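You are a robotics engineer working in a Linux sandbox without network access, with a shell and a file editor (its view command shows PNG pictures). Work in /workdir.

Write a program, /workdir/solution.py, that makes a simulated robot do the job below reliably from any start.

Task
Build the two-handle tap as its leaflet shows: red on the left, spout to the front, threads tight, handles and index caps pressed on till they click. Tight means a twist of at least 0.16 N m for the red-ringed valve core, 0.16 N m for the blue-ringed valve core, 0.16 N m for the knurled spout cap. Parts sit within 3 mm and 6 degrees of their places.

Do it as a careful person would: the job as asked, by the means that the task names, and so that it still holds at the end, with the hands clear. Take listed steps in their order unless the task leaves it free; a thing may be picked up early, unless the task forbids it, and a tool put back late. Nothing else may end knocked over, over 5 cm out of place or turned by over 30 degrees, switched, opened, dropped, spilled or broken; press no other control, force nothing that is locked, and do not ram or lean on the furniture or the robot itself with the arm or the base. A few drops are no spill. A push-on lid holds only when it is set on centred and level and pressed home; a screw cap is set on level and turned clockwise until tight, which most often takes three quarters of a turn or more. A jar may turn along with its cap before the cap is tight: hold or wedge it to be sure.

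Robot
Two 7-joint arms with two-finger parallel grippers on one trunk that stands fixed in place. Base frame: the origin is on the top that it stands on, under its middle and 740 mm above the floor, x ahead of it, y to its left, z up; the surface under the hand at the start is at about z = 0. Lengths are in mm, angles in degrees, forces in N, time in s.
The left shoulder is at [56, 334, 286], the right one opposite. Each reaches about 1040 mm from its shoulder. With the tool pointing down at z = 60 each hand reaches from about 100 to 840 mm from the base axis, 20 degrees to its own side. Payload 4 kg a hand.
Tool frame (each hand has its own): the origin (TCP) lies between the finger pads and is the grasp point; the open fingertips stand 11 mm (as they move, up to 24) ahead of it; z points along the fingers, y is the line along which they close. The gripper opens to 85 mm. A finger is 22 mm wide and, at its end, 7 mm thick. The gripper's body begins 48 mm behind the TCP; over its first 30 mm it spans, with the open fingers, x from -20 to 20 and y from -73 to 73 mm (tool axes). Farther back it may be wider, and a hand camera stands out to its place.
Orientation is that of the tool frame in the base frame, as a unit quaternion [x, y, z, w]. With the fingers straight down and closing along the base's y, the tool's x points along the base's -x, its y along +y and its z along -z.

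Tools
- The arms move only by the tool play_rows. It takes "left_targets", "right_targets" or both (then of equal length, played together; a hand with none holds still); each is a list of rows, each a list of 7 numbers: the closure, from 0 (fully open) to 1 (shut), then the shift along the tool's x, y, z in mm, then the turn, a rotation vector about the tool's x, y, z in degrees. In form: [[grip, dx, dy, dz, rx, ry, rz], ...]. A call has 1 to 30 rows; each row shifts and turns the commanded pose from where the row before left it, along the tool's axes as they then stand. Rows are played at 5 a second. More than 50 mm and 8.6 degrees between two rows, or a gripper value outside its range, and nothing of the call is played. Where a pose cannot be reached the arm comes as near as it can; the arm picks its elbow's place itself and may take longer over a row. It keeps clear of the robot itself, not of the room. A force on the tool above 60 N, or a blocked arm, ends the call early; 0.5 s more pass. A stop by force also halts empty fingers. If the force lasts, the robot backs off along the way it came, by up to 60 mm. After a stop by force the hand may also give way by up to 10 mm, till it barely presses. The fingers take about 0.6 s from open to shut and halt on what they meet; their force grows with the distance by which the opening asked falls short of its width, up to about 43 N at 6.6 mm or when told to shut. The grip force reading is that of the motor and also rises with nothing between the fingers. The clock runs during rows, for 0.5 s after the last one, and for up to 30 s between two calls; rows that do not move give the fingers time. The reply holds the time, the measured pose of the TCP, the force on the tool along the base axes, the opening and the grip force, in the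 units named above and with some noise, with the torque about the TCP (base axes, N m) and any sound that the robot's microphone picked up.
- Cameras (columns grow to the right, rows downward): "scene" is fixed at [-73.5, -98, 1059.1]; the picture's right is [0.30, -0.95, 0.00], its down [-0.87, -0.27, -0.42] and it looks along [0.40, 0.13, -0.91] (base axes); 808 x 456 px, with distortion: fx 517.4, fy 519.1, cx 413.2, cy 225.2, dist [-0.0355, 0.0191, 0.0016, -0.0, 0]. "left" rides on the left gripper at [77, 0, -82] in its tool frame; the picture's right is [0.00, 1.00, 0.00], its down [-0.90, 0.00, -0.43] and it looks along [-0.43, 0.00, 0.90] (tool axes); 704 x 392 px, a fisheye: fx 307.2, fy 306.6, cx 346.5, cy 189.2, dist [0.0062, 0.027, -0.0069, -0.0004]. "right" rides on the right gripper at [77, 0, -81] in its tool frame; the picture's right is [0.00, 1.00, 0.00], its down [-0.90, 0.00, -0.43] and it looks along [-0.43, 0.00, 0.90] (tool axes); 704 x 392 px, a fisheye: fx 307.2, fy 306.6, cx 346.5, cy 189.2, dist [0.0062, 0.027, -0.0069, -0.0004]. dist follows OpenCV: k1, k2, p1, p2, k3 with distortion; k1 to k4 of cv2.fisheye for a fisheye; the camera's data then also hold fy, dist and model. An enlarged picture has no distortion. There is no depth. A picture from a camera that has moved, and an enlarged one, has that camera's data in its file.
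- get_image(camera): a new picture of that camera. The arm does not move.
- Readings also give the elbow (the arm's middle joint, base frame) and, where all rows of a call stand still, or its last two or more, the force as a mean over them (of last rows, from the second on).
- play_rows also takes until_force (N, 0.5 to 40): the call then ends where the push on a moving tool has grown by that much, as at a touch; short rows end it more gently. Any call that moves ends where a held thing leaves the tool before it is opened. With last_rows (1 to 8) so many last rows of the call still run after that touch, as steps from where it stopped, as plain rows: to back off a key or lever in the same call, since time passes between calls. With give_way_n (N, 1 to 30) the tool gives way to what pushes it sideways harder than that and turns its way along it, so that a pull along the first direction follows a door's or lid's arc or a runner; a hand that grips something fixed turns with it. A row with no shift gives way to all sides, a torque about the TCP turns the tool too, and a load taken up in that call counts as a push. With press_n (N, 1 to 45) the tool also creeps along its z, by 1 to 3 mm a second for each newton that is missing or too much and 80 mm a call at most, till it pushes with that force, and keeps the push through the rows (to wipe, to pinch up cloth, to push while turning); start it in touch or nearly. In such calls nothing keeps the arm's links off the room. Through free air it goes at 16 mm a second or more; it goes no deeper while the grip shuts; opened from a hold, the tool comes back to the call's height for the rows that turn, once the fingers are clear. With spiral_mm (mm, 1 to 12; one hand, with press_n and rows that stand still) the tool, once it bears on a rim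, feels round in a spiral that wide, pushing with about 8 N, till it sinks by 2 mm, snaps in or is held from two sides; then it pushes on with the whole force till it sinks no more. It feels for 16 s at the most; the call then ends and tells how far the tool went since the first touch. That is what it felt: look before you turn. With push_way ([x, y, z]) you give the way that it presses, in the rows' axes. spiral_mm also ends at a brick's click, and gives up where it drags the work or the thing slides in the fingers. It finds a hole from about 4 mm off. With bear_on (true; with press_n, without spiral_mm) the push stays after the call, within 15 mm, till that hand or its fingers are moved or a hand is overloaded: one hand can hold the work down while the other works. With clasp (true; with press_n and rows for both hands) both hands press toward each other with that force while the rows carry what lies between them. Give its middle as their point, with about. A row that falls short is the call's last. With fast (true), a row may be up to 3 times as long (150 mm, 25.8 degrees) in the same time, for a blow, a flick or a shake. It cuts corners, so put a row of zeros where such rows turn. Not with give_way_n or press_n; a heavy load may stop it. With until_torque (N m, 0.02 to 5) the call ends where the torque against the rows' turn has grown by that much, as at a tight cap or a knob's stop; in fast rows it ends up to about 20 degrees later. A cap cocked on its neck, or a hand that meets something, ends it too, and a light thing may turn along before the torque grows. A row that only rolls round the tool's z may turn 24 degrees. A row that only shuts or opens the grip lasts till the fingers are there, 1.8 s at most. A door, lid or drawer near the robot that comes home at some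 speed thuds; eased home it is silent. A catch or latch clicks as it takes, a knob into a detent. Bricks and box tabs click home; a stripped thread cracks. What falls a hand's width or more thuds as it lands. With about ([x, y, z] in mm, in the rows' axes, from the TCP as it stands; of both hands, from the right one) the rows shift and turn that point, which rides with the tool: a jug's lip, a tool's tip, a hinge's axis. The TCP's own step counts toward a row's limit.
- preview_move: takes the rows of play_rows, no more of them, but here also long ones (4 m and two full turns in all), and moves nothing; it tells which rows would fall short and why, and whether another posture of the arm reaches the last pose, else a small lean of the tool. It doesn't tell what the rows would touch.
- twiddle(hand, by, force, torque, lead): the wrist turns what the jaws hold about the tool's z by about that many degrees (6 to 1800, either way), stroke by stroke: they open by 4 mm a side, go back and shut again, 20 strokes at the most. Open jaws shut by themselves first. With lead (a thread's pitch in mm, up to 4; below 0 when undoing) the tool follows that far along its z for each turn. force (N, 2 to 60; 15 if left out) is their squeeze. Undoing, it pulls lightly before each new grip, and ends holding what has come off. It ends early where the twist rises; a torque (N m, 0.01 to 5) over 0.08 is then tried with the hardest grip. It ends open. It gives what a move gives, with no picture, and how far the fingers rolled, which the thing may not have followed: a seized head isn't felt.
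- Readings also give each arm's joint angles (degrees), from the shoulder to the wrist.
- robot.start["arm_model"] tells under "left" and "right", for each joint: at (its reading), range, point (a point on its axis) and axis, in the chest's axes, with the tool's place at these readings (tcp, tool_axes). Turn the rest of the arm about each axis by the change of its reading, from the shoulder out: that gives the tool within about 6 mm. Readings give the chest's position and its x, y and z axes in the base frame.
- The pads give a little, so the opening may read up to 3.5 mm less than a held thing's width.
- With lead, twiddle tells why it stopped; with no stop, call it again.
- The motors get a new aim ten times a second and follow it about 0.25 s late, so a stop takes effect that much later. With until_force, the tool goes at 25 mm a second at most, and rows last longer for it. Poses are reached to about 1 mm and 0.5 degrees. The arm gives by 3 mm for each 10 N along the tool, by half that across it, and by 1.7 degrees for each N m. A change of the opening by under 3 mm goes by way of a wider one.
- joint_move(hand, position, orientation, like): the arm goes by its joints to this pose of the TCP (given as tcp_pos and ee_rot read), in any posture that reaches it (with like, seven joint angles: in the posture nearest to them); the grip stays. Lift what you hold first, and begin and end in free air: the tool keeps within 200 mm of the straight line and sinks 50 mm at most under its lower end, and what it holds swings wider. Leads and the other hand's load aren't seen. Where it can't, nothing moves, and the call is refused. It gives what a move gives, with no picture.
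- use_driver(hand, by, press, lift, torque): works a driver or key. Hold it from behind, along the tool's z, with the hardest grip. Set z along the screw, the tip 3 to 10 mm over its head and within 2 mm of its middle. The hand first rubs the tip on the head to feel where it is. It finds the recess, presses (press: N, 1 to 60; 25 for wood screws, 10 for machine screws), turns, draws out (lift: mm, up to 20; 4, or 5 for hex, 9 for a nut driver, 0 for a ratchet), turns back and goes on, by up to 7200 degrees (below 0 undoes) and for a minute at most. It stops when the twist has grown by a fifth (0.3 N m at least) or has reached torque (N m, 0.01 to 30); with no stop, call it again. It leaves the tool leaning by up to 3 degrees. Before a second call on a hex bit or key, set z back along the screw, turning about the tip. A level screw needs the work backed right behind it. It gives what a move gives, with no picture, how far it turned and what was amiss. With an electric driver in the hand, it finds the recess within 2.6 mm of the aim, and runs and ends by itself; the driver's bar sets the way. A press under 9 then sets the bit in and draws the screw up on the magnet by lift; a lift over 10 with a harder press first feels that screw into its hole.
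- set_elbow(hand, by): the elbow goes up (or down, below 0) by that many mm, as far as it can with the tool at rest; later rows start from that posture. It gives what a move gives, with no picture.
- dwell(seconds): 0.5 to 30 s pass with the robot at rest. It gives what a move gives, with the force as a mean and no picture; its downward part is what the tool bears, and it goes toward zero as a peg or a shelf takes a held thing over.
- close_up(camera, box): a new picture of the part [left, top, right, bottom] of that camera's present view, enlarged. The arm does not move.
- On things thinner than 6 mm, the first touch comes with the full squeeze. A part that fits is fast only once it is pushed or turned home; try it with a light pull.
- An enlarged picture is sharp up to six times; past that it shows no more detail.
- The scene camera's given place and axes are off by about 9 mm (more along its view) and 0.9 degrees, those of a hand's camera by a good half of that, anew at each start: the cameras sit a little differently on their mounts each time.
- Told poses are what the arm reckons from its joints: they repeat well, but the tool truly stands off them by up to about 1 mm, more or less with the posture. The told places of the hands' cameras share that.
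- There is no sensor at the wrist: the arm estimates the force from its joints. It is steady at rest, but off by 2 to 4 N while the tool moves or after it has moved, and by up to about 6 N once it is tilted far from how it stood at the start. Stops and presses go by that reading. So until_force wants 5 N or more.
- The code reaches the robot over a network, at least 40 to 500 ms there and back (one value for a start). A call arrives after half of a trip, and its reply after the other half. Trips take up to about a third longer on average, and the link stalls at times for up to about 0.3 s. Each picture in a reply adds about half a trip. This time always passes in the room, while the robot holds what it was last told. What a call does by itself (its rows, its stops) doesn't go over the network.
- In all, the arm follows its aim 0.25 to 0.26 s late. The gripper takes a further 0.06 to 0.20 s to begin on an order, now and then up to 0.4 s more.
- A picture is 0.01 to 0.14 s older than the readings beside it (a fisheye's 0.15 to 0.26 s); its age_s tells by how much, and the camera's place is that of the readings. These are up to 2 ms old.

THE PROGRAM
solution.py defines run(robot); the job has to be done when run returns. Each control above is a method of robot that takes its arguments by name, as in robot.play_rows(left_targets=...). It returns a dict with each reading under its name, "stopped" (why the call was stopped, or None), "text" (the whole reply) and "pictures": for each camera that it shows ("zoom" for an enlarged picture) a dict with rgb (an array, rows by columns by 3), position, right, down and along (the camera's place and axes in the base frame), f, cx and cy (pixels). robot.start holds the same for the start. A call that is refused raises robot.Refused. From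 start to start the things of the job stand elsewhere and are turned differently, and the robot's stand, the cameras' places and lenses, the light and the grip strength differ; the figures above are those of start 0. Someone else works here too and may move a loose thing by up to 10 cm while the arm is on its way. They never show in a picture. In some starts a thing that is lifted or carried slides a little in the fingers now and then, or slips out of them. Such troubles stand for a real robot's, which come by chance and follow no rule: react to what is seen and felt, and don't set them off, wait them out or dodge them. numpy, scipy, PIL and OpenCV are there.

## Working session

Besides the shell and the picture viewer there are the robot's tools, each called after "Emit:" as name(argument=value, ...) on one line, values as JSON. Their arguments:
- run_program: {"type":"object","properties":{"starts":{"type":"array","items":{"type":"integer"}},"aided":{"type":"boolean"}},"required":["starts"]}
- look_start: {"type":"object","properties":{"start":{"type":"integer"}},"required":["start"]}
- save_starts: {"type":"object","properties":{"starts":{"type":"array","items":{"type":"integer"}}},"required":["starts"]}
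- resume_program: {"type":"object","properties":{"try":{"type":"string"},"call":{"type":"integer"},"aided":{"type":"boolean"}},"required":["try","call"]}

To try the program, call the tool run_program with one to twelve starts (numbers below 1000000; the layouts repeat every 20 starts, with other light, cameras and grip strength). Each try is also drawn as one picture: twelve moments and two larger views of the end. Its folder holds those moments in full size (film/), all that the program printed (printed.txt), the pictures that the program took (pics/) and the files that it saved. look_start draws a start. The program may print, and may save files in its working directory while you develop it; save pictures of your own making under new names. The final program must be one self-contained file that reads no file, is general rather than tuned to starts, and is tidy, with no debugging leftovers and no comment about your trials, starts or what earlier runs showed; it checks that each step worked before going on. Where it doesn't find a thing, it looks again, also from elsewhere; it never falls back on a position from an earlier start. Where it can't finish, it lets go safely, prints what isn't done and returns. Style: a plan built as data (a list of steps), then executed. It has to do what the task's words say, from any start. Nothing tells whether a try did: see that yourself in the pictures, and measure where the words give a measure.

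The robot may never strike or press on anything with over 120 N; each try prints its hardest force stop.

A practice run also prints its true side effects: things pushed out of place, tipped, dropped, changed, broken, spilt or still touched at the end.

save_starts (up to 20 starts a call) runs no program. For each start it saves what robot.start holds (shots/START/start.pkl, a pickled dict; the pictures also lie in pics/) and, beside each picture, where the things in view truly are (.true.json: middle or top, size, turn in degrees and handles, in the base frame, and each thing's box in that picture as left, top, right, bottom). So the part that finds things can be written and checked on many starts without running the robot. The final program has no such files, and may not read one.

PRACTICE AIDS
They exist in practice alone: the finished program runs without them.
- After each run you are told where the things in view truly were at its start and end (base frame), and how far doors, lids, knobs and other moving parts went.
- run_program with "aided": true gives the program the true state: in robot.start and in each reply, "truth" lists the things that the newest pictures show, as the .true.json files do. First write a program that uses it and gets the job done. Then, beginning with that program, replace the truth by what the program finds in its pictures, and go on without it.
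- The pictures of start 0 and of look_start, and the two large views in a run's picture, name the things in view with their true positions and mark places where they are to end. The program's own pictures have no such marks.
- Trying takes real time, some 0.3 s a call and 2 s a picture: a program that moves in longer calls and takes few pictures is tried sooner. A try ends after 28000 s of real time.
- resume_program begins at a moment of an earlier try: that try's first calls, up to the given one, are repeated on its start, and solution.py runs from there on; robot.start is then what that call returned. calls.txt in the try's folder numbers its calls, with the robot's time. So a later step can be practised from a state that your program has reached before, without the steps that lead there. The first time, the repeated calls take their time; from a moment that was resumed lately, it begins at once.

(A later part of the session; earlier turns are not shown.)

```bash
cd /workdir; cat src/40_find.py src/50_kin.py src/55_clear.py
```

```text
# ---------------------------------------------------------------- finding things by colour

def ramp(value, zero, one):
    return np.clip((value - zero) / (one - zero), 0, 1)


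def hues(rgb):
    """Each pixel's red against its green, its green against its blue, and its lightness."""
    r, g, b = cv2.split(np.log(cv2.GaussianBlur(rgb.astype(np.float32), (0, 0), 0.7) + 8))
    return np.stack([r - g, g - b, g])


def wood_hues(picture):
    """How a camera sees the table's wood, which is the yellowest large thing in its picture."""
    seen = hues(picture["rgb"])
    light = seen[:, seen[2] > np.median(seen[2]) - 0.2]
    return np.median(light[:, light[1] > np.percentile(light[1], 80)], axis=1)


def tints(view):
    """Soft masks of the colours in a view, judged against the table's wood in it."""
    seen, wood = hues(view.rgb), view.picture["wood"]
    redder, yellower, lighter = seen - wood[:, None, None]
    woody = ((abs(redder) < 0.13) & (abs(yellower - 0.04) < 0.21) & (yellower > redder - 0.17)
             & (lighter > -0.6))
    wood_red, wood_yellow, wood_light = np.median(seen[:, woody], axis=1) if woody.any() else wood
    redness = seen[0] - wood_red + 0.13
    yellowness = seen[1] - (0.3 * wood_yellow - 0.04)
    light = np.exp(seen[2] - wood_light)
    warmth = yellowness / (0.7 * wood_yellow + 0.04)
    plain = ramp(warmth, 0.62, 0.42) * ramp(yellowness, -0.3, -0.2) * ramp(redness, 0.25, 0.15)
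    masks = {
        "plain": plain,
        "pale": plain * ramp(light, 0.35, 0.55),
        "white": plain * ramp(light, 0.95, 1.1),
        "dark": ramp(light, 0.7, 0.5),
        "sharp": ramp(ndimage.morphological_gradient(seen[2] - seen[1], 3), 0.12, 0.24),
        "wood": (ramp(warmth, 0.42, 0.62) * ramp(yellowness, 0.65, 0.5)
                 * ramp(redness, 0.33, 0.25) * ramp(light, 0.3, 0.45)),
        "brown": (ramp(redness, 0.2, 0.28) * ramp(redness, 0.75, 0.6)
                  * ramp(yellowness - redness, 0.2, 0.1) * ramp(light, 0.9, 0.75)),
        "brass": ramp(yellowness, 0.42, 0.6) * ramp(redness - yellowness, 0.1, -0.1),
        "red": ramp(redness, 0.45, 0.7) * ramp(redness - yellowness, 0.1, 0.35),
        "blue": ramp(redness + yellowness, -0.25, -0.55),
    }
    masks.update({"not " + name: 1 - mask for name, mask in masks.items()})
    return {name: mask.astype(np.float32) for name, mask in masks.items()}


class TableMap:
    """A grid over the table on which views are laid flat."""

    def __init__(self, low, high, step):
        self.step = step
        self.x, self.y = (np.arange(low[k], high[k], step) for k in (0, 1))
        self.xy = np.stack(np.meshgrid(self.x, self.y, indexing="ij"), -1)

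    def flatten(self, view, mask, z):
        """The mask of an enlarged view at the height z."""
        cells = np.float32([(0, 0), (100, 0), (100, 100), (0, 100)])
        places = view.on_level(cells + view.size / 2, z)[:, :2]
        grid = np.float32((places - self.xy[0, 0]) / self.step)[:, ::-1]
        warp = cv2.getPerspectiveTransform(np.float32(cells + view.size / 2), grid.copy())
        return cv2.warpPerspective(mask, warp, (len(self.y), len(self.x)))

    def band_share(self, flat, inner, outer):
        offsets = np.arange(-np.ceil(outer / self.step), np.ceil(outer / self.step) + 1) * self.step
        radius = np.hypot(*np.meshgrid(offsets, offsets))
        kernel = ((radius >= inner) & (radius <= outer)).astype(np.float32)
        return cv2.filter2D(flat, -1, kernel / kernel.sum(), borderType=cv2.BORDER_CONSTANT)


def around(view, mask, foot, marks):
    """The mask at marks (radius, height) about a foot, for each whole degree of bearing."""
    marks = np.array(marks, float)
    points = foot + heading(np.arange(360))[:, None] * marks[:, :1] + UP * marks[:, 1:]
    return sample(mask, view.project(points))


def folded_bearing(values, fold):
    """The bearing of a pattern that repeats fold times in a turn, and how clear it is."""
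    wave = (values.mean(axis=1) * np.exp(1j * fold * np.radians(np.arange(360)))).sum()
    return np.degrees(np.angle(wave)) / fold, abs(wave) / (values.mean(axis=1).sum() + 1e-6)


def tube_bearing(view, masks, foot):
    """The bearing of the spout's tube over the table, and how much of the tube shows."""
    arch = SPOUT_TUBE[3:11]
    along = around(view, masks["plain"], foot, arch)
    best = np.zeros(360)
    for k, (radius, _) in enumerate(arch):
        half = int(np.degrees(7 / radius))
        line = ndimage.uniform_filter1d(along[:, k], 2 * half + 1, mode="wrap")
        best += line - (np.roll(line, 2 * half + 2) + np.roll(line, -2 * half - 2)) / 2
    return float(best.argmax()), best.max() / len(arch)


def describe(view, masks, kind, place):
    """An upright part at a place, turned as a view shows and scored by its tube, arms or rest."""
    foot, yaw, score = at(place, 0), 0.0, 1.0
    if kind is SPOUT:
        yaw, share = tube_bearing(view, masks, foot)
        score = ramp(share, 0.2, 0.45)
    elif kind.shape is HANDLE:
        bands = around(view, masks[kind.tint], foot, ((15.5, 16), (16.5, 16), (17.5, 16)))
        yaw, clear = folded_bearing(bands, 4)
        score = ramp(clear, 0.15, 0.45)
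    elif kind is SLIDE_RING:
        rest = around(view, masks["brown"], foot, ((24, 2), (26, 2)))
        yaw, _ = folded_bearing(rest, 2)
        foot[2], score = (REST_TOP, 1.0) if rest.mean() > 0.25 else (0.0, 0.7)
    return Part(kind, foot, turn("z", yaw), float(score))


def band_peaks(view, masks, bands):
    """The places in an enlarged view that have these bands of tints round them, with scores."""
    corners = view.on_level(np.array(list(product((0, 1), (0, 1)))) * view.size, 20)[:, :2]
    table = TableMap(np.maximum(corners.min(0), -800), np.minimum(corners.max(0), 800), 1.25)
    score = 1
    for tint, z, inner, outer, enough in bands:
        share = table.band_share(table.flatten(view, masks[tint], z), inner, outer)
        score = score * (0.95 * ramp(share, 0.35 * enough, enough) + 0.05 * share)
    for i, j in np.argwhere((score == ndimage.maximum_filter(score, 21)) & (score > 0.25))[:300]:
        near = np.s_[max(i - 4, 0):i + 5, max(j - 4, 0):j + 5]
        weight = np.maximum(score[near] - 0.7 * score[i, j], 0)[..., None]
        yield (table.xy[near] * weight).sum(axis=(0, 1)) / weight.sum(), float(score[i, j])


def spot_parts(view, kinds):
    """Everything in an enlarged view that looks like an upright part of these kinds."""
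    masks, found = tints(view), []
    for kind in kinds:
        for place, score in band_peaks(view, masks, kind.bands):
            found.append(describe(view, masks, kind, place))
            found[-1].score *= score
    return [part for part in found if part.score > 0.25]


def spot_newcomers(view, before, kind, known):
    """The places of things that an earlier view did not show, scored by how they suit a kind.

    What lies within the known balls is left out.
    """
    masks = tints(view)
    pixels = np.stack(np.meshgrid(*map(np.arange, view.size)), -1)
    then = sample(before.rgb, before.project(view.on_level(pixels, 0)))
    change = np.moveaxis(hues(view.rgb) - hues(then), 0, -1) * (1.5, 1.5, 0.6)
    new = np.uint8((np.linalg.norm(change - np.median(change, axis=(0, 1)), axis=2) > 0.15)
                   & (np.maximum(masks["not wood"], masks["sharp"]) > 0.5) & then.any(axis=2))
    for ball in known[view.shows(known[:, :3], -40)]:
        cv2.circle(new, view.project(ball[:3]).astype(int).tolist(),
                   int(ball[3] * view.scale(ball[:3])), 0, -1)
    patches, count = ndimage.label(ndimage.binary_opening(new, iterations=3))
    for inside in (patches == k + 1 for k in range(count)):
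        place = view.on_level(pixels[inside].mean(axis=0), 20)
        size = inside.sum() / max(view.scale(place), 0.1) ** 2 / kind.shape.area
        yield place, min(size, 1 / size) * (0.3 + masks[kind.stuff][inside].mean())


def spot_board(view):
    """The tap's body by its brass, its bright deck and its labels; and how well it matches."""
    masks = {name: cv2.GaussianBlur(mask, (0, 0), 1.0) for name, mask in tints(view).items()}
    marks = {
        "brass": [(0, 0, 60), (0, 0, 85), (0, 0, 110)]
        + [(x, s + y, 69) for s in (HOT, COLD) for x, y in ((14, 0), (-14, 0), (0, 14), (0, -14))],
        "plain": [(x, y, 43) for x in (-20, 20) for y in (-40, 40)],
        "brown": [(0, 116, BOARD_TOP), (0, -116, BOARD_TOP), (43, 0, BOARD_TOP), (-43, 0, BOARD_TOP)],
        "red": [(-LABEL_OUT - 3, HOT + y, BOARD_TOP) for y in (-21, 21)],
        "blue": [(-LABEL_OUT - 3, COLD + y, BOARD_TOP) for y in (-22, 22)],
    }
    pixels = np.argwhere(masks["brass"] > 0.5)[:, ::-1]
    middles = np.unique(np.round(view.on_level(pixels, 85)[:, :2] / 3), axis=0)[:8000] * 3
    best = (0.0, None)
    for yaw in range(-180, 180, 2) if len(middles) else ():
        score = 1
        for tint, points in marks.items():
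            points = np.pad(middles, ((0, 0), (0, 1)))[:, None] + np.array(points) @ turn("z", yaw).T
            share = sample(masks[tint], view.project(points)).mean(axis=1)
            score = score * (share ** 3 if tint == "brass" else 0.2 + 0.8 * share)
        if score.max() > best[0]:
            best = (float(score.max()), Board(at(middles[score.argmax()], 0), float(yaw)))
    return best


@dataclass
class Room:
    """The table's corners (walls stand at its back and left) and the leaflet's lower edge."""
    low: np.ndarray
    high: np.ndarray
    leaflet: np.ndarray
    leaflet_yaw: float

    def gaps(self, balls):
        """The least gap between each set of balls and the walls or the leaning leaflet."""
        local = (balls[..., :3] - self.leaflet) @ turn("z", self.leaflet_yaw)
        sheet = np.maximum(0.485 * local[..., 2] - 0.874 * local[..., 0],
                           np.maximum(abs(local[..., 1]) - 211, local[..., 2] - 267))
        walls = (self.high - balls[..., :2]).min(axis=-1)
        return (np.minimum(sheet - 3, walls - 2) - balls[..., 3]).min(axis=-1)

    def holds(self, place):
        """Whether a place is over the table, and not behind the leaflet."""
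        return (place[:2] > self.low).all() and self.gaps(np.array([[*place, 0]])) > -5


def spot_room(views):
    """Measures the table and the leaflet in enlarged views that together cover the table."""
    table = TableMap((-250, -800), (950, 800), 2.0)
    wood = paper = seen = 0
    for view in views:
        masks = tints(view)
        wood = np.maximum(wood, table.flatten(view, masks["wood"], 0))
        paper = paper + table.flatten(view, masks["pale"], 2)
        seen = seen + table.flatten(view, np.ones_like(masks["wood"]), 2)
    paper = paper / np.maximum(seen, 1)
    patches, _ = ndimage.label(ndimage.binary_opening(wood > 0.5, np.ones((7, 7))))
    top = patches == 1 + np.bincount(patches.ravel(), minlength=2)[1:].argmax()
    xs, ys = table.x[top.sum(axis=1) > 40], table.y[top.sum(axis=0) > 60]
    if not len(xs) or not len(ys):
        raise Trouble("the table was not found")
    offsets = np.stack(np.meshgrid(np.arange(-100, 101, 2.0), np.arange(-230, 231, 2.0),
                                   indexing="ij"), -1)
    best = (-np.inf, None, 0)
    for yaw in range(-20, 21):
        depth, side = np.moveaxis(offsets @ turn("z", yaw)[:2, :2], -1, 0)
        sheet = (depth >= 0) & (depth < 8) & (abs(side) < 210)
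        border = (depth > -8) & (depth < 8) & (abs(side) < 222) & ~sheet
        score = (cv2.filter2D(paper - wood, -1, np.float32(sheet) - np.float32(border))
                 * (table.x[:, None] > 200) * (table.x[:, None] < xs[-1] - 100))
        if score.max() > best[0]:
            best = (score.max(), table.xy.reshape(-1, 2)[score.argmax()], yaw)
    return Room(np.array([xs[0], ys[0]]), np.array([xs[-1], ys[-1]]), at(best[1], 0), best[2])


# ---------------------------------------------------------------- the arm's joints

class Chain:
    """A 7-joint arm as shoulder, elbow and wrist, taken from the robot's arm model."""

    def __init__(self, model, chest):
        points = np.array([*model["point"], model["tcp"]], float) + chest
        axes = np.array([*model["axis"], *model["tool_axes"]], float)
        for i, reading in enumerate(model["at"]):
            back = spin(-reading * unit(axes[i]))
            points[i + 1:] = (points[i + 1:] - points[i]) @ back.T + points[i]
            axes[i + 1:] = axes[i + 1:] @ back.T
        self.signs = np.sign(axes[:7].sum(axis=1))
        self.tool = np.round(axes[7:].T)
        self.shoulder = at(points[0], points[1, 2])
        self.upper, self.fore, self.hand = np.diff(points[[1, 3, 5, 7], 2])
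        self.limits = np.array(model["range"], float)

    def forward(self, joints):
        """Elbow, wrist, TCP and tool axes for rows of joint angles."""
        q = np.moveaxis(np.asarray(joints) * self.signs, -1, 0)
        axes = turn("z", q[0]) @ turn("y", q[1])
        elbow = self.shoulder + self.upper * axes[..., 2]
        axes = axes @ turn("z", q[2]) @ turn("y", q[3])
        wrist = elbow + self.fore * axes[..., 2]
        axes = axes @ turn("z", q[4]) @ turn("y", q[5]) @ turn("z", q[6]) @ self.tool
        return elbow, wrist, wrist + self.hand * axes[..., 2], axes

    def inverse(self, tcp, axes, swivel=0.0):
        """Joint angles for poses, the elbow swung by swivel from its highest place.

        Also gives how many degrees the joints stay from their ends (below 0: out of reach).
        """
        span = tcp - self.hand * axes[..., 2] - self.shoulder
        length = np.linalg.norm(span, axis=-1)
        along = unit(span)
        side = unit(np.cross(UP, along))
        swing = np.radians(np.asarray(swivel, float))[..., None]
        out = np.cross(along, side) * np.cos(swing) + side * np.sin(swing)
        foot = (length ** 2 + self.upper ** 2 - self.fore ** 2) / (2 * length)
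        rise = np.sqrt(np.maximum(self.upper ** 2 - foot ** 2, 0))
        elbow = along * foot[..., None] + out * rise[..., None]

        def aim(frame, v, near):
            v = np.einsum("...ji,...j->...i", frame, v)
            about = bearing(v)
            bend = np.degrees(np.arctan2(np.hypot(v[..., 0], v[..., 1]), v[..., 2]))
            flip = np.abs(wrap(about - near)) > 120
            about, bend = np.where(flip, wrap(about + 180), about), np.where(flip, -bend, bend)
            return about, bend, frame @ turn("z", about) @ turn("y", bend)

        q1, q2, frame = aim(np.eye(3), elbow, bearing(span))
        q3, q4, frame = aim(frame, span - elbow, 0)
        q5, q6, frame = aim(frame, axes[..., 2], 0)
        q7 = bearing(np.einsum("...ji,...j->...i", frame, (axes @ self.tool.T)[..., 0]))
        joints = np.stack(np.broadcast_arrays(q1, q2, q3, q4, q5, q6, q7), -1) * self.signs
        spare = np.minimum(joints - self.limits[:, 0], self.limits[:, 1] - joints).min(axis=-1)
        return joints, np.minimum(spare, (self.upper + self.fore - length) / 2)


# ---------------------------------------------------------------- keeping clear

def tip_reach(opening):
    """How far the fingertips stand ahead of the TCP."""
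    return float(np.interp(opening, (0, 10, 30, 47, 65, 85), (24, 24.3, 23.6, 21.6, 17.8, 11.1)))


def hand_balls(opening):
    """Balls (x, y, z, radius) that fill the hand, in the tool's frame."""
    y, tip = opening / 2, tip_reach(opening)
    finger = [(x, y + 3.5, tip - 4, 4.2) for x in (-7.5, 0, 7.5)]
    finger += [(x, y + 7, tip - back, 7.5) for x in (-4.5, 4.5) for back in (12, 23, 34)]
    finger += [(0, y + 9, tip - 49, 16)]
    finger += [tuple(b) for b in np.linspace((0, y + 23, tip - 51, 13), (0, 59, -78, 16), 3)]
    body = [(0, side, -68, 23) for side in (-20, 20)] + [(-41, 0, -90, 17), (-41, 0, -110, 17)]
    body += [(0, 0, z, 43) for z in (-120, -155, -190, -225, -260)] + [(0, 0, -310, 66)]
    body += [(80, 0, -96, 24)] + [(52, side, -152, 25) for side in (-27, 0, 27)]
    return np.array(finger + [(x, -y, z, r) for x, y, z, r in finger] + body, float)


def part_balls(kind):
    """Balls that fill a part, in its own frame."""
    shape, balls = kind.shape, []
    size = min(4.0, shape.height / 2)
    for z in np.linspace(size, shape.height - size, int(shape.height // 10) + 1):
        out = max(np.interp(z, *np.array(shape.outline).T[::-1]) - size, 0)
        balls += [(*out * heading(a)[:2], z, size) for a in range(0, 360, 45 if out else 360)]
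    return np.array(balls + list(shape.limbs), float)


def moved(balls, place, axes):
    """Balls given in a frame, for one or many poses of that frame."""
    centres = np.asarray(place)[..., None, :] + balls[:, :3] @ np.swapaxes(axes, -1, -2)
    return np.concatenate([centres, np.broadcast_to(balls[:, 3:], centres.shape[:-1] + (1,))], -1)


def link_balls(start, end, shares, radius):
    """Balls along a link, for one or many of its poses."""
    shares = np.array(shares)[:, None]
    centres = start[..., None, :] * (1 - shares) + end[..., None, :] * shares
    return np.concatenate([centres, np.full(centres.shape[:-1] + (1,), float(radius))], -1)


def block(xy, bottom, top, rounding, half=(0, 0), yaw=0.0):
    """An upright box with rounded sides; with no half sizes, a cylinder."""
    return (xy[0], xy[1], (bottom + top) / 2, *half, (top - bottom) / 2, rounding, yaw)


def ball_blocks(balls):
    return [block(b, b[2] - b[3], b[2] + b[3], b[3]) for b in balls]


def part_blocks(part):
    shape, foot = part.kind.shape, part.foot
    if not part.upright:
        return ball_blocks(moved(part_balls(part.kind), foot, part.axes))
    tiers = ((15.5, 24.5), (8, 32), (4, CORE.height)) if shape is CORE else ((shape.radius, shape.height),)
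    return ([block(foot, foot[2], foot[2] + z, r) for r, z in tiers]
            + ball_blocks(moved(np.reshape(shape.limbs, (-1, 4)), foot, part.axes)))


def board_blocks(board):
    blocks = [block(board.middle, 0, BOARD_TOP, 1, (50, 125), board.yaw),
              block(board.middle, 0, 7, 1, (13, 145), board.yaw),
              block(board.middle, 0, DECK_TOP, 20, (11, 85), board.yaw)]
    blocks += [block(board.middle, 0, z, r) for r, z in ((17, 52), (10, 104.5), (6, POST.height))]
    return blocks + [block(board.place(s), 0, CUP.height, CUP.radius) for s in (HOT, COLD)]


TRUNK_BLOCKS = [block((0, 0), 0, 42, 51), block((0, 0), 0, 68, 44), block((0, 0), 0, 100, 32),
                block((-22, 0), 95, 125, 2, (86, 25))]
TRUNK_BLOCKS += [block((24 - 0.21 * z, 0), z - 30, z + 30, 24) for z in range(150, 800, 60)]


def gaps_to_blocks(balls, blocks):
    """The least gap between each set of balls and the blocks."""
    flat = balls.reshape(-1, 4)
    gaps = np.full(len(flat), 100.0)
    for x, y, z, half_x, half_y, half_z, rounding, yaw in blocks:
        reach = np.hypot(half_x, half_y) + rounding + 30 + flat[:, 3]
        near = np.flatnonzero((abs(flat[:, 0] - x) < reach) & (abs(flat[:, 1] - y) < reach))
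        out = np.abs((flat[near, :3] - (x, y, z)) @ turn("z", yaw)) - (half_x, half_y, half_z)
        side = np.linalg.norm(np.maximum(out[:, :2], 0), axis=1) - rounding
        gap = (np.hypot(np.maximum(side, 0), np.maximum(out[:, 2], 0))
               + np.minimum(np.maximum(side, out[:, 2]), 0))
        gaps[near] = np.minimum(gaps[near], gap - flat[near, 3])
    return np.minimum(gaps.reshape(balls.shape[:-1]).min(axis=-1), 30)
```

```bash
cd /workdir; cat src/60_hand.py src/70_bench.py
```

```text
# ---------------------------------------------------------------- one arm with its hand

STILL = np.zeros(6)


class Hand:
    """Moves one arm, keeps track of its commanded pose and looks through its camera."""

    def __init__(self, robot, side):
        start = robot.start
        self.robot, self.side = robot, side
        self.chain = Chain(start["arm_model"][side], start["chest position"])
        self.outward = np.sign(self.chain.shoulder[1])
        self.swivel, self.trail = 0.0, []
        self.mount, self.drift = np.zeros(6), np.zeros(3)
        self.board = None
        self.load = None
        self.heard = ""
        self.take(start)
        self.aim_here()
        self.gap = min(self.opening, 85.0)
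        self.clear_height = self.place[2]
        self.lens = start["pictures"][side]
        self.wood = wood_hues(self.lens)
        camera = View(self.lens)
        self.camera_place = (camera.origin - self.place) @ self.axes
        self.camera_axes = self.axes.T @ camera.axes

    def take(self, reply):
        self.place = np.array(reply[f"{self.side}_tcp_pos"], float)
        self.axes = Rotation.from_quat(reply[f"{self.side}_ee_rot"]).as_matrix()
        self.joints = np.array(reply[f"{self.side}_joint angles"], float)
        self.force = np.array(reply[f"{self.side}_contact_force"], float)
        self.opening = reply[f"{self.side}_opening"]
        self.heard += reply["text"]
        return reply

    def aim_here(self):
        self.aim, self.aim_axes = self.place.copy(), self.axes.copy()

    def call(self, control, **arguments):
        try:
            return getattr(self.robot, control)(**arguments)
        except self.robot.Refused as refusal:
            raise Trouble(f"{control} was refused: {refusal}") from None

    def rest(self):
        self.take(self.call("dwell", seconds=0.5))

    def play(self, steps, **options):
        """Plays rows (shift and turn) with the present grip; gives why they stopped, if they did."""
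        rows = [[1 - self.gap / 85, *map(float, step)] for step in steps]
        reply = self.take(self.call("play_rows", **{f"{self.side}_targets": rows}, **options))
        for step in np.array(steps, float):
            self.aim = self.aim + self.aim_axes @ step[:3]
            self.aim_axes = self.aim_axes @ spin(step[3:])
        stopped = reply["stopped"]
        if stopped and "row's line" in stopped:
            line = unit(self.aim_axes @ np.array(steps[-1][:3], float))
            self.aim = self.aim + line * ((self.place - self.aim) @ line)
        elif stopped or "press_n" in options:
            self.aim_here()
        return stopped

    def slide(self, place, axes=None, pace=20.0, **options):
        """Goes along a straight line, pace mm a row; gives why it stopped, if it did."""
        axes = self.aim_axes if axes is None else axes
        way = place - self.aim
        twist = Rotation.from_matrix(self.aim_axes.T @ axes).as_rotvec(degrees=True)
        count = int(np.ceil(max(np.linalg.norm(way) / pace, np.linalg.norm(twist) / 6, 1)))
        steps = [[*(way / count) @ self.aim_axes @ spin(twist * k / count), *twist / count]
                 for k in range(count)]
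        for first in range(0, count, 30):
            stopped = self.play(steps[first:first + 30], **options)
            if stopped:
                return stopped
        return None

    def go(self, place, axes=None, pace=20.0, **options):
        """Like slide, but anything short of arriving is a trouble."""
        stopped = self.slide(place, axes, pace, **options)
        if not stopped and np.linalg.norm(self.place - place) > 2.5:
            self.aim = self.place.copy()
            stopped = self.slide(place, axes, pace, **options)
        if np.linalg.norm(self.place - place) > (2 if stopped else 4):
            raise Trouble(f"the {self.side} hand did not arrive: {stopped or 'out of reach'}")

    def lift(self, **options):
        """Goes straight back up to the height at which the hand came."""
        if self.place[2] < self.clear_height - 5:
            self.go(at(self.aim, self.clear_height), **options)

    def swing(self, joints, splits=2):
        """Goes by the joints to a posture; in shorter legs if the robot finds no way in one."""
        _, _, place, axes = self.chain.forward(joints)
        self.trail.append(self.joints)
        try:
            reply = self.take(self.call(
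                "joint_move", hand=self.side, position=place.tolist(), like=joints.tolist(),
                orientation=Rotation.from_matrix(axes).as_quat().tolist()))
        except Trouble:
            if not splits:
                raise
            self.swing((self.joints + joints) / 2, splits - 1)
            return self.swing(joints, splits - 1)
        self.aim, self.aim_axes, self.clear_height = place, axes, self.place[2]
        if reply["stopped"]:
            self.aim_here()
            raise Trouble(f"the {self.side} hand did not arrive: {reply['stopped']}")

    def arm_blocks(self, joints):
        """Blocks that hold the arm in a posture, with room to spare."""
        elbow, wrist, tcp, _ = self.chain.forward(joints)
        links = ((self.chain.shoulder, elbow, 1), (elbow, wrist, 1), (wrist, tcp, 0.6))
        balls = np.vstack([link_balls(a, b, np.linspace(0, end, 7), 63) for a, b, end in links])
        return ball_blocks(balls) + [block(tcp, tcp[2] - 30, 1200, 110)]

    def set_gap(self, gap):
        self.gap = float(np.clip(gap, 0, 85))
        self.play([STILL])

    def let_go(self):
        self.load = None
        self.set_gap(self.opening + 10 * (self.gap < self.opening - 3))

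    def hides(self, points):
        """Which points lie within the fingers."""
        x, y, z = np.moveaxis((points - self.place) @ self.axes, -1, 0)
        return (abs(x) < 12) & (abs(abs(y) - self.opening / 2 - 7) < 8) & (z < tip_reach(self.opening) + 1)

    def held_part(self):
        """The held part where it now is."""
        return Part(self.load.kind, self.place + self.axes @ self.load.foot, self.axes @ self.load.axes)

    def lens_view(self):
        """The camera where it now stands, with no new picture."""
        right, down, along = (self.axes @ self.camera_axes).T
        return View({**self.lens, "position": self.place + self.axes @ self.camera_place,
                     "right": right, "down": down, "along": along}, self.mount)

    def look(self, point, radius):
        """An enlarged view of what lies within radius of a point."""
        box = box_about(self.lens_view(), point, radius)
        picture = self.call("close_up", camera=self.side, box=box)["pictures"]["zoom"]
        told = View(picture, drift=self.drift)
        self.axes = told.axes @ self.camera_axes.T
        self.place = told.origin - self.axes @ self.camera_place
        return View({**picture, "wood": self.wood}, self.mount, self.drift)


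def box_about(view, point, radius):
    """A square of the view's picture that holds what lies within radius of a point."""
    if not view.shows(point):
        raise Trouble("the camera does not see that place")
    half = np.clip(view.focal[0] * np.arctan(radius / np.linalg.norm(point - view.origin)),
                   40, view.size.min() / 2)
    middle = np.clip(view.project(point), half, view.size - half)
    return [int(v) for v in (*(middle - half), *(middle + half))]


@dataclass
class Stance:
    """A pose of a hand with the swing of its elbow."""
    hand: Hand
    place: np.ndarray
    axes: np.ndarray
    swivel: float = 0.0
    cost: float = 0.0

    def raised_to(self, z):
        return replace(self, place=at(self.place, max(z, self.place[2])))

    def solve(self):
        return self.hand.chain.inverse(self.place, self.axes, self.swivel)


def stance_by_base(hand, reach, inward, z, pitch=0.0):
    """A stance ahead of the hand's own base, turned inward by an angle."""
    yaw = -hand.outward * inward
    return Stance(hand, at(hand.chain.shoulder + reach * heading(yaw), z), hand_axes(yaw, pitch))


def parked(hand):
    return stance_by_base(hand, 445, 12, 650, -30)


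@dataclass
class Load:
    """A held part: its foot, its axes and the point that the pads pinch, in the tool's frame."""
    kind: Kind
    grip: Grip
    foot: np.ndarray
    axes: np.ndarray
    pinched: np.ndarray

    def balls(self):
        return moved(part_balls(self.kind), self.foot, self.axes)

    @property
    def ready(self):
        """Whether it can be fitted as it is held."""
        return (self.grip is self.kind.grips[0] and abs(self.foot[0]) < 7.5
                and angle_between(self.axes[:, 2], -UP) < 6)


# ---------------------------------------------------------------- moving over the table

NO_BALLS = np.zeros((0, 4))
CRUISE = 140.0      # with the TCP this high, hand and load pass over every loose part
HOVER = 190.0       # and this high, the hand passes over the tap
ROOMY = 12.0        # a gap that is wide enough to swing through without care
ARM_MARGIN = 6.0    # added to all but the fingers near the room and the robot
JOINT_SWEEP = np.array([1, 1, 1, 1, 0.5, 0.5, 0.2])


def waypoints(stance):
    """Postures through which an arm may come to a stance or leave it."""
    hand, wrist = stance.hand, stance.solve()[0][6]
    hubs = [stance_by_base(hand, *hub) for hub in ((380, 45, 260), (350, 25, 420))]
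    points = [np.append(hub.solve()[0][:6], wrist) for hub in hubs]
    for z, share in product((0, 180, 240, 330), (0, 0.3, 0.7)):
        place = stance.place + share * at(hubs[0].place - stance.place, 0)
        joints, spare = replace(stance, place=place).raised_to(z).solve()
        if spare > 2 and (z > place[2] + 5 or share and not z):
            points.append(joints)
    return points


class Bench:
    """What is known of the table, and the moves of the two hands over it."""

    def __init__(self, robot, kinds):
        self.hands = [Hand(robot, side) for side in ("left", "right")]
        self.wanted = list(kinds)
        self.room = self.board = None
        self.first_shots = []
        self.loose, self.fitted, self.rests = [], [], []
        self.doubtful, self.failed = [], []
        self.tries = 0

    def other(self, hand):
        return self.hands[hand is self.hands[0]]

    def lacks(self, kind):
        return self.wanted.count(kind) > sum(part.kind is kind for part in self.loose)

    def doubt(self, part):
        """Forgets a loose part; only a look from close by will find it at this place again."""
        if part in self.loose:
            self.loose.remove(part)
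            self.doubtful.append(part)

    def tap_blocks(self, skip=None):
        return board_blocks(self.board) + [b for part in self.fitted if part is not skip
                                           for b in part_blocks(part)]

    def blocks(self, skip=None):
        return self.tap_blocks(skip) + [b for part in self.loose if part is not skip
                                        for b in part_blocks(part)]

    def robot_blocks(self):
        return TRUNK_BLOCKS + [block(hand.chain.shoulder, 0, 335, 50) for hand in self.hands]

    def clearance(self, hand, joints, other_joints, gap, carried, skip=None):
        """How far an arm stays from everything, for rows of joint angles."""
        elbow, wrist, tcp, axes = hand.chain.forward(joints)
        gripper = moved(np.vstack([hand_balls(gap), carried]), tcp, axes)
        upper = link_balls(hand.chain.shoulder + 0 * elbow, elbow, (0.25, 0.5, 0.75, 1), 46)
        lower = np.concatenate([gripper, link_balls(elbow, wrist, (0, 0.33, 0.66), 48)], -2)
        robot = self.robot_blocks() + self.other(hand).arm_blocks(other_joints)
        between = gripper[..., :, None, :3] - upper[..., None, :, :3]
        own = (np.linalg.norm(between, axis=-1).min(axis=-1) - gripper[..., 3] - 46).min(axis=-1)
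        lower[..., 3] += ARM_MARGIN * (lower[..., 3] > 10)
        bare = gripper[..., :gripper.shape[-2] - len(carried), :]
        table = (bare[..., 2] - bare[..., 3] + 10 * (bare[..., 3] < 10)).min(axis=-1)
        return np.minimum.reduce([own - ARM_MARGIN, table, self.room.gaps(lower),
                                  gaps_to_blocks(lower, robot),
                                  gaps_to_blocks(gripper, self.blocks(skip))])

    def best_stance(self, hand, places, axes, gap, costs=0.0, top=CRUISE, carried=NO_BALLS,
                    skip=None, limit=np.inf):
        """Of some poses, the cheapest under a limit that the hand can come down to from top."""
        costs = costs + np.zeros(len(places))
        for failed in self.failed:
            costs += 40 * ((failed.hand is hand) & ((axes * failed.axes).sum(axis=(1, 2)) > 2.8)
                           & (np.linalg.norm(places - failed.place, axis=1) < 20))
        ways = places[:, None] + np.maximum(top - places[:, 2:], 0)[:, None] * np.outer(
            (0, 0.1, 0.22, 0.4, 0.7, 1), UP)
        best, other_joints = None, parked(self.other(hand)).solve()[0]
        for swivel in (0, 20, -20, 40, -40):
            toll = costs + 0.5 * abs(swivel)
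            if toll.min() >= limit:
                break
            joints, spare = hand.chain.inverse(ways, axes[:, None], swivel)
            smooth = np.abs(np.diff(joints, axis=1)).max(axis=(1, 2)) < 30
            able = np.flatnonzero((spare.min(axis=1) > 3) & smooth & (toll < limit))
            if not len(able):
                continue
            room = self.clearance(hand, joints[able], other_joints, gap, carried, skip).min(axis=1)
            wrist = joints[able, 0, 6]
            cost = (toll[able] + 3 * np.maximum(8 - room, 0) + np.where(room < 1, np.inf, 0)
                    + 0.01 * np.abs(wrist - hand.joints[6]) + (wrist / 100) ** 4)
            if cost.min() < limit:
                k, limit = able[cost.argmin()], cost.min()
                best = Stance(hand, places[k], axes[k], swivel, limit)
        return best

    def route(self, goal, leeway):
        """Joint angles through which an arm swings clear of everything to a stance."""
        hand = goal.hand
        carried = hand.load.balls() if hand.load else NO_BALLS
        ends = [hand.joints, goal.solve()[0]]

        def room(a, b):
            way = np.linspace(a, b, 2 + int(np.abs((b - a) * JOINT_SWEEP).max() / 1.5))
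            return self.clearance(hand, way, self.other(hand).joints, hand.opening, carried).min()

        tightest = min(room(end, end) for end in ends) - 1
        if room(*ends) >= min(ROOMY, tightest):
            return []
        nodes = np.array(ends + hand.trail[-8:] + waypoints(goal)
                         + waypoints(Stance(hand, hand.place, hand.axes, hand.swivel)))
        lengths, checked = 20 + np.abs(nodes[:, None] - nodes).max(axis=2), set()
        while True:
            _, onward = dijkstra(lengths, indices=1, return_predecessors=True)
            if onward[0] < 0:
                raise Trouble(f"the {hand.side} hand has no clear way")
            way = [0]
            while way[-1] != 1:
                way.append(onward[way[-1]])
            legs = {frozenset(leg) for leg in zip(way, way[1:])} - checked
            if not legs:
                return nodes[way[1:-1]]
            checked |= legs
            for i, j in legs:
                gap = room(nodes[i], nodes[j])
                clear = gap >= min(1, tightest) - leeway
                lengths[[i, j], [j, i]] += 20 * max(ROOMY - gap, 0) if clear else np.inf

    def swing(self, goal, leeway=0.0):
        """Takes a hand to a stance on a clear way, using up at most leeway of the margins."""
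        for joints in self.route(goal, leeway):
            goal.hand.swing(joints)
        goal.hand.swing(goal.solve()[0])
        goal.hand.swivel = goal.swivel

    def park(self, hand):
        if np.linalg.norm(hand.place - parked(hand).place) > 20:
            self.swing(parked(hand), leeway=3)

    def park_both(self):
        for hand in sorted(self.hands, key=lambda hand: hand.place[2]):
            self.park(hand)

    def travel(self, goal):
        """Parks the other hand, then takes this one to a stance."""
        self.park(self.other(goal.hand))
        self.swing(goal)
```

```bash
cd /workdir; cat src/75_seek.py src/80_pick.py
```

```text
# ---------------------------------------------------------------- looking for the parts

# The stances (reach, inward, height, pitch) of a survey, with the spots (ahead, outward) seen.
SURVEY = (((350, 13, 520, -15), ((480, 390), (380, 70))),
          ((335, 20, 420, 4), ((170, 400), (130, 130))),
          ((400, 30, 430, -12), ((500, 260), (330, -60))),
          ((300, 2, 400, 0), ((250, 430), (120, 200))))


def in_the_open(bench, hand_body, view, parts):
    """Those of the parts seen in a view that stand free on the table with nothing before them."""
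    if not parts:
        return []
    feet = np.array([part.foot for part in parts])
    tops = feet + [[0, 0, part.kind.shape.height] for part in parts]
    rays, to_hand = unit(tops - view.origin), hand_body[:, :3] - view.origin
    along = rays @ to_hand.T
    beside = np.sqrt(np.maximum((to_hand ** 2).sum(axis=1) - along ** 2, 0))
    covered = ((along > 30) & (beside < hand_body[:, 3] + 2)).any(axis=1)
    sight = np.concatenate([link_balls(tops, tops - 400 * rays, np.linspace(0, 1, 41), 3),
                            link_balls(feet, tops, (0.5,), 8)], axis=1)
    gaps = np.minimum(bench.room.gaps(sight),
                      gaps_to_blocks(sight, bench.tap_blocks() + bench.robot_blocks()))
    free = ~covered & (gaps > 0) & (feet[:, :2] > bench.room.low).all(axis=1)
    return [part for part, ok in zip(parts, free) if ok]


def overlap(a, b):
    balls = moved(part_balls(a.kind), a.foot, a.axes)
    return gaps_to_blocks(balls, part_blocks(b)) < -3 or apart(a.middle, b.middle) < 18


@dataclass
class Shot:
    """A picture of a survey, with the hand that took it and the balls that then filled the hand."""
    hand: Hand
    body: np.ndarray
    picture: dict

    @property
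    def view(self):
        return View(self.picture, self.hand.mount, self.hand.drift)


def survey(bench):
    """Looks over the whole table with both hands."""
    shots = []
    for pose, spots in SURVEY:
        for hand in bench.hands:
            stance = stance_by_base(hand, *pose)
            if bench.room:
                bench.swing(stance)
            else:
                hand.swing(stance.solve()[0])
        for hand, (x, y) in product(bench.hands, spots):
            picture = hand.look(at((x, hand.outward * y), 0), 245).picture
            shots.append(Shot(hand, moved(hand_balls(hand.opening), hand.place, hand.axes), picture))
    return shots


def take_stock(bench, shots):
    """Finds the table, the leaflet and the upright loose parts in the pictures of a survey."""
    bench.room = spot_room([shot.view for shot in shots])
    kinds = list(dict.fromkeys(bench.wanted))
    seen = [replace(part, score=0.7 * part.score) for part in bench.loose]
    for shot in shots:
        for part in in_the_open(bench, shot.body, shot.view, spot_parts(shot.view, kinds)):
            if not any(p.kind is part.kind and overlap(part, p) for p in bench.doubtful):
                fit = fit_resting([shot.view], part.kind.shape, part.foot, part.axes, 6)
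                score = part.score * fit.quality + 0.25 * (part.kind.tint != "plain")
                seen.append(Part(part.kind, fit.foot, fit.axes, score))
    bench.loose = []
    for part in sorted(seen, key=lambda part: -part.score):
        if (part.score > 0.25 and bench.lacks(part.kind)
                and not any(overlap(part, other) for other in bench.loose)):
            bench.loose.append(part)


def calibrate(bench, hand):
    """Measures how the camera sits on the hand, and where this arm has the tap's body."""
    board, pictures, frames, offsets = bench.board, [], [], []
    hand.mount, hand.drift = np.zeros(6), np.zeros(3)
    ahead = bearing(board.middle - hand.chain.shoulder)
    for station, z, yaw in ((MIDDLE, 260, ahead), (MIDDLE, 170, ahead + 120 * hand.outward),
                            (HOT, 170, board.yaw), (COLD, 170, board.yaw),
                            (MIDDLE, 170, ahead - 110 * hand.outward)):
        bench.travel(Stance(hand, board.place(station, z), hand_axes(yaw)))
        hand.rest()
        place = hand.place
        pictures.append(hand.look(board.place(MIDDLE, 75), 105).picture)
        frames.extend(np.hstack([hand.axes, np.eye(3, 2)]))
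        offsets.extend(pictures[-1]["position"] - place)
        if len(pictures) == 1:
            hand.mount, board, _ = solve_mount(pictures, hand.mount, board, 30)
    for reach in (22, 3):
        hand.mount, board, worst = solve_mount(pictures, hand.mount, board, reach)
    if worst > 2:
        raise Trouble(f"the {hand.side} camera's pictures of the body disagree")
    numbers = np.linalg.lstsq(np.array(frames), np.array(offsets), rcond=None)[0]
    hand.camera_place, hand.drift = numbers[:3], at(numbers[3:], 0)
    bench.board = hand.board = Board(board.middle - hand.drift, board.yaw)


def get_ready(bench):
    """Finds the table, the tap's body and the parts, and measures both hands' cameras."""
    bench.first_shots = survey(bench)
    views = [shot.view for shot in bench.first_shots]
    score, board = max(map(spot_board, views), key=lambda found: found[0])
    if score < 0.05:
        raise Trouble("the tap's body was not found")
    bench.board, bench.room = board, spot_room(views)
    for hand in bench.hands:
        calibrate(bench, hand)
    take_stock(bench, bench.first_shots)


def tint_share(view, part):
    """How much of the colour of its kind shows on top of an upright part; 1 is all of it."""
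    _, z, inner, outer, enough = part.kind.bands[0]
    marks = [(r, min(z, part.kind.shape.height)) for r in np.linspace(inner, outer, 4)]
    return around(view, tints(view)[part.kind.tint], part.foot, marks).mean() / enough


def look_closely(bench, hand, part):
    """Measures a loose part anew from where the hand is; it is doubted if it is not there."""
    kind = part.kind
    view = hand.look(part.foot + part.axes @ kind.shape.centre, 110 if kind is SPOUT else 65)
    guesses = [part] + [p for p in spot_parts(view, [kind] * int(part.upright))
                        if apart(p.foot, part.foot) < 30]
    if kind.settles_at(180) == 180 and abs(wrap(part.tilt, 180)) < 5:
        guesses += [guess.turned_over() for guess in guesses]
    fit = max((fit_resting([view], kind.shape, p.foot, p.axes, 7, hand.hides) for p in guesses),
              key=lambda fit: fit.quality)
    seen = Part(kind, fit.foot, fit.axes)
    if fit.quality < 0.33 or seen.upright and (fit.quality < 0.45 or tint_share(view, seen) < 0.25):
        bench.doubt(part)
        raise Trouble(f"the {kind.name} is not where it was")
    part.foot, part.axes = fit.foot, fit.axes


def views_around(bench, hand, place, radius):
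    """Views down on a place from up to three sides."""
    views, yaws = [], np.arange(0, 360, 20)
    ahead, axes = bearing(place - hand.chain.shoulder), hand_axes(yaws)
    for side in (-100, 0, 100):
        for back, z in ((0, CRUISE), (0, 200), (60, 240), (120, 280), (170, 330), (220, 380)):
            places = at(place, z) + back * heading(yaws)
            sight = link_balls(place + 0 * places, places + axes @ hand.camera_place,
                               np.linspace(0.15, 1, 30), 12)
            hidden = gaps_to_blocks(sight, bench.robot_blocks() + bench.blocks()) < 0
            stance = bench.best_stance(hand, places, axes, 85,
                                       0.2 * abs(wrap(yaws - ahead - side)) + 50 * hidden)
            if stance:
                with suppress(Trouble):
                    bench.travel(stance)
                    views.append(hand.look(place, radius))
                break
    return views


def fit_fallen(views, kind, place):
    """The best fit of a part that stands or lies in any way near a place on the ground."""
    shape, fits = kind.shape, []
    for fall in (UPRIGHT, *kind.falls):
        alike = 90 if shape is HANDLE else 360 if shape.limbs or abs(fall[2, 2]) < 0.99 else 1
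        turned = turn("z", np.arange(0, alike, 4 if shape.limbs else 9)) @ fall
        poses = [(at(place - axes @ shape.centre, place[2] + shape.depth(axes)), axes)
                 for axes in turned]
        for pose in search(views, shape, poses, spread_over(26, 1.3, *UPRIGHT[:2]), detail=1.2)[:3]:
            fits.append(fit_resting(views, shape, *pose, 2))
    return max(fits, key=lambda fit: fit.quality)


def examine(bench, kind, place):
    """Looks from several sides for a part of a kind at a place; gives it if it is there."""
    grounds = {bench.board.ground(near) for near in place + spread_over(20, 20, *UPRIGHT[:2])}
    for hand in sorted(bench.hands, key=lambda hand: abs(apart(hand.chain.shoulder, place) - 400)):
        views = views_around(bench, hand, place, 110 if kind is SPOUT else 65)
        if views:
            fit = max((fit_fallen(views, kind, at(place, ground)) for ground in grounds),
                      key=lambda fit: fit.quality)
            if fit.quality < 0.38:
                return None
            bench.loose.append(Part(kind, fit.foot, fit.axes, fit.quality))
            return bench.loose[-1]
    return None


def seek(bench, kind):
    """Surveys the table again for a missing part, and examines the likeliest places."""
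    bench.park_both()
    shots = survey(bench)
    take_stock(bench, shots)
    known = np.vstack([NO_BALLS] + [moved(part_balls(part.kind), part.foot, part.axes)
                                    for part in bench.loose + bench.fitted]) + (0, 0, 0, 6)
    leads = [(part.middle, 0.3) for part in bench.doubtful if part.kind is kind]
    for shot, first in zip(shots, bench.first_shots):
        leads += spot_newcomers(shot.view, first.view, kind, known)
    visited = []
    for place, score in sorted(leads, key=lambda lead: -lead[1]):
        if not bench.lacks(kind) or len(visited) == 4 or score < 0.05:
            return
        if bench.room.holds(place) and all(apart(place, other) > 20 for other in visited):
            visited.append(place)
            examine(bench, kind, place)


# ---------------------------------------------------------------- picking up and setting down

PAD_HALF_WIDTH = 11.0
PITCHES = (0, 15, -15, 25, -25, 35, -35, 44, -44, -52, -60)     # of the hand at a part
ASIDES = (0, 4, -4, 7, -7)            # how far off the best place on the pads they may pinch
LEAST_PITCH, MOST_PITCH = -60, 42     # how far the hand can well lean just over the table


@dataclass
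class Grasp:
    """A stance at a part, the opening to come down with, and how the part will then be held."""
    stance: Stance
    gap: float
    load: Load


def pinches(part):
    """Each grip of a part as it lies, with the hand's yaws and the points between the pads."""
    for grip in part.kind.grips:
        turns = np.array(grip.turns, float)
        across = heading(turns - 90) @ part.axes.T
        points = part.foot + (grip.out * heading(turns) + grip.height * UP) @ part.axes.T
        level = abs(across[:, 2]) < 0.15
        yield grip, bearing(across[level]) + 90, points[level]
    if 45 < part.tilt < 135:
        length = part.kind.shape.height
        yield (Grip(length, length / 2, 0, spares=(22, 10), lean=0 if part.kind is SPOUT else 45),
               bearing(part.axes[:, 2]) + np.array([-90, 90]), [part.middle] * 2)


def righting_pitch(axis):
    """The hand's pitch at which an axis, given in the tool's frame, points up."""
    return np.degrees(np.arctan2(-axis[0], -axis[2]))


def place_on_pad(limits, aside):
    """How far across and up the pad to pinch a point so that the pad's corners stay clear.

    Each limit is a pitch of the hand with how far the corners may then reach below the point.
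    """
    across, depth = np.arange(-7.0, 8.0), 14.0
    for pitch, room in limits:
        cos, sin, _ = heading(pitch)
        depth = np.minimum(depth, (room - PAD_HALF_WIDTH * abs(sin) + across * sin) / cos)
    best = (np.minimum(depth, PAD_HALF_WIDTH - abs(across)).clip(max=5) - abs(across) / 100).argmax()
    best = np.clip(best + aside, 0, len(across) - 1)
    return across[best], depth[best]


def grasp_pose(part, ground, grip, point, yaw, pitch, aside):
    """The TCP's place and axes for a pinch, what speaks against it, and the load that it gives."""
    kind, axes = part.kind, hand_axes(yaw, pitch)
    by_ends = grip not in kind.grips
    needed = 0 if by_ends else righting_pitch(part.axes[:, 2] @ axes)
    later = np.clip(needed, LEAST_PITCH, MOST_PITCH)
    tilt = 200 if by_ends else abs(needed - later)
    tips = grip.tips if abs(needed) < 5 or kind.shape.limbs else -6 if tilt > kind.steady else -2
    righted = hand_axes(yaw, later) @ axes.T
    height = kind.shape.depth(righted @ part.axes) + righted[2] @ (point - part.foot)
    across, depth = place_on_pad([(pitch, point[2] - ground - 1), (later, height - tips)], aside)
    pinched = np.array([across, 0, tip_reach(grip.width) - depth])
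    place = point - axes @ pinched
    load = Load(kind, grip, (part.foot - place) @ axes, axes.T @ part.axes, pinched)
    cost = 2 * tilt + 60 * (not load.ready) + 4 * max(3 - depth, 0) + 1000 * (depth < 1.4)
    return place, axes, cost, load


def choose_grasp(bench, part, hands, top=CRUISE):
    """The best grasp of a part: one to fit it with, or else one to stand it up with elsewhere."""
    best, ground = None, part.foot[2] - part.kind.shape.depth(part.axes)
    ground = min(ground, bench.board.ground(part.middle)) if part.upright else ground
    for aside, pitch, (grip, yaws, points) in product(ASIDES, PITCHES, pinches(part)):
        if abs(pitch) > grip.lean or not len(yaws):
            continue
        places, axes, costs, loads = map(np.array, zip(*(
            grasp_pose(part, ground, grip, *pinch, pitch, aside) for pinch in zip(points, yaws))))
        for spare, hand in product(grip.spares, hands):
            tolls = (costs + 3 * abs(aside) + 0.5 * abs(pitch) + abs(grip.out) - spare
                     + max(apart(part.foot, hand.chain.shoulder) - 450, 0) / 30
                     + 2 * (hand.place[2] > bench.other(hand).place[2]))
            stance = bench.best_stance(hand, places, axes, grip.width + spare, tolls, top, skip=part,
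                                       limit=best.stance.cost - 1 if best else 900)
            if stance:
                chosen = np.abs(axes - stance.axes).sum(axis=(1, 2)).argmin()
                best = Grasp(stance, grip.width + spare, loads[chosen])
        if best and best.stance.cost < -7:
            break
    if not best:
        bench.doubt(part)
        raise Trouble(f"there is no room to grip the {part.kind.name}")
    return best


def check_hold(hand, load):
    if not -6 < hand.opening - load.grip.width < 4:
        raise Trouble(f"the {load.kind.name} is not rightly between the fingers")


def come_down(bench, stance, place):
    """Lowers an empty hand, stopping at a touch; a stance that is blocked is shunned later."""
    try:
        stance.hand.go(place, pace=5, until_force=9)
    except Trouble:
        bench.failed.append(stance)
        raise


def close_on(hand, part, load):
    """Shuts the fingers on a part."""
    hand.set_gap(0)
    check_hold(hand, load)
    foot = (part.foot - hand.place) @ hand.axes
    hand.load = replace(load, foot=np.array([foot[0], load.foot[1], foot[2]]))


def hover(bench, part, hands):
    """Takes the best of some hands over a loose part, ready to come down on it."""
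    top = HOVER if bench.board.ground(part.middle) else CRUISE
    grasp = choose_grasp(bench, part, hands, top)
    if abs(grasp.stance.hand.gap - grasp.gap) > 1:
        grasp.stance.hand.set_gap(grasp.gap)
    bench.travel(grasp.stance.raised_to(top))
    return grasp


def pick(bench, part):
    """Grips a loose part and lifts it; gives the hand that has it."""
    hand = hover(bench, part, bench.hands).stance.hand
    look_closely(bench, hand, part)
    grasp, foot = hover(bench, part, [hand]), part.foot
    come_down(bench, grasp.stance, grasp.stance.place + (part.kind.shape.height / 2 + 18) * UP)
    look_closely(bench, hand, part)
    if np.linalg.norm(part.foot - foot) > 5:
        raise Trouble(f"the {part.kind.name} has moved")
    come_down(bench, grasp.stance, grasp.stance.place + part.foot - foot)
    close_on(hand, part, grasp.load)
    bench.loose.remove(part)
    if part.foot[2] == REST_TOP:
        bench.rests.append(block(part.foot, 0, REST_TOP, 36))
    hand.lift()
    check_hold(hand, hand.load)
    return hand


def measure_load(hand):
    """Looks how the held part now sits between the fingers."""
    load = hand.load
    view = hand.look(hand.held_part().middle, 38)
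    part = hand.held_part()
    fit = fit_held(view, load.kind.shape, part.foot, part.axes, hand.place + hand.axes @ load.pinched,
                   hand.axes, hand.hides)
    if fit.quality > 0.45:
        load.foot, load.axes = (fit.foot - hand.place) @ hand.axes, hand.axes.T @ fit.axes


def free_spots(bench, hand):
    """Some roomy places on the table within a hand's easy reach, each with its cost."""
    spots = spread_over(400, 20, *UPRIGHT[:2]) + at(bench.board.middle, 0)
    low, high = (moved(np.array([ball]), spots, UPRIGHT) for ball in ((0, 0, 10, 60), (0, 0, 150, 130)))
    room = np.minimum.reduce([
        gaps_to_blocks(low, bench.blocks() + bench.rests), gaps_to_blocks(high, bench.robot_blocks()),
        bench.room.gaps(low), bench.room.gaps(high),
        (spots[:, :2] - bench.room.low).min(axis=1) - 120])
    stretch = abs(np.linalg.norm(spots - at(hand.chain.shoulder, 0), axis=1) - 430)
    costs = np.maximum(stretch - 110, 0) - room + np.linalg.norm(spots - hand.place, axis=1) / 50
    for _ in range(10):
        yield spots[costs.argmin()], costs.min()
        costs[np.linalg.norm(spots - spots[costs.argmin()], axis=1) < 50] = np.inf


def stance_to_let_go(bench, hand):
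    """Where and how to put a hand's load on the table, as nearly upright as the hand can.

    What has to be laid down is laid so that the hand can lean over its top to stand it up.
    """
    load, kind, best = hand.load, hand.load.kind, None
    yaws = np.arange(0, 360, 20)
    spots, costs = (np.repeat(column, len(yaws), axis=0) for column in zip(*free_spots(bench, hand)))
    for pitch in (np.clip(righting_pitch(load.axes[:, 2]), -66, 48), *range(-66, 49, 6)):
        axes = hand_axes(np.resize(yaws, len(spots)), pitch)
        lies = axes @ load.axes
        tilt = angle_between(lies[0, :, 2], UP)
        rest = kind.settles_at(tilt)
        places = spots + kind.shape.depth(lies[0]) * UP - axes @ load.foot
        corner = np.abs(heading(pitch)) @ (tip_reach(hand.opening), PAD_HALF_WIDTH, 0)
        fall = max(corner + 1 - places[0, 2], 0)
        tolls = (costs + 100 * bool(rest) + 3 * rest + 4 * abs(tilt - rest) + 0.2 * abs(pitch)
                 + 2 * fall ** 2)
        if rest:
            joints, spare = hand.chain.inverse(spots + 30 * UP, hand_axes(bearing(lies[:, :, 2]), 40))
            room = bench.clearance(hand, joints, parked(bench.other(hand)).solve()[0], 60, NO_BALLS)
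            tolls += 100 * ((spare < 8) | (room < 5))
        best = bench.best_stance(hand, places + fall * UP, axes, hand.opening + 10, tolls,
                                 carried=load.balls(), limit=best.cost if best else np.inf) or best
    if not best:
        raise Trouble(f"there is no room to set down the {kind.name}")
    return best


def set_down(bench, hand):
    """Puts the held part on a free spot of the table; gives the part."""
    measure_load(hand)
    stance = stance_to_let_go(bench, hand)
    bench.travel(stance.raised_to(CRUISE))
    for force in (7, 11):
        if hand.place[2] > stance.place[2] + 4:
            hand.slide(stance.place - 0.5 * UP, pace=4, until_force=force)
            check_hold(hand, hand.load)
    part = hand.held_part()
    hand.let_go()
    hand.lift(pace=10)
    hand.set_gap(85)
    if part.tilt < part.kind.steady + 3:
        bench.loose.append(Part(part.kind, at(part.foot, 0), turn("z", part.yaw)))
    elif not examine(bench, part.kind, part.foot + part.axes @ part.kind.shape.centre):
        raise Trouble(f"the {part.kind.name} is not where it was laid")
    return bench.loose[-1]


def fetch(bench, part):
    """Picks up a part as it is held for fitting, standing it up elsewhere first if need be."""
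    for _ in range(5):
        hand = pick(bench, part)
        if hand.load.ready:
            return hand
        part = set_down(bench, hand)
    raise Trouble(f"the {part.kind.name} does not stand so that it can be gripped")


def free_hands(bench):
    """Brings both hands up, open and empty; what they hold is set on the table."""
    for hand in bench.hands:
        if hand.load:
            hand.rest()
        if hand.load and hand.opening > 3:
            try:
                hand.lift(until_force=20)
            except Trouble:
                hand.let_go()
            else:
                set_down(bench, hand)
        if hand.gap < hand.opening - 3:
            hand.let_go()
        hand.load = None
        hand.lift()
        if hand.gap < 84:
            hand.set_gap(85)
```

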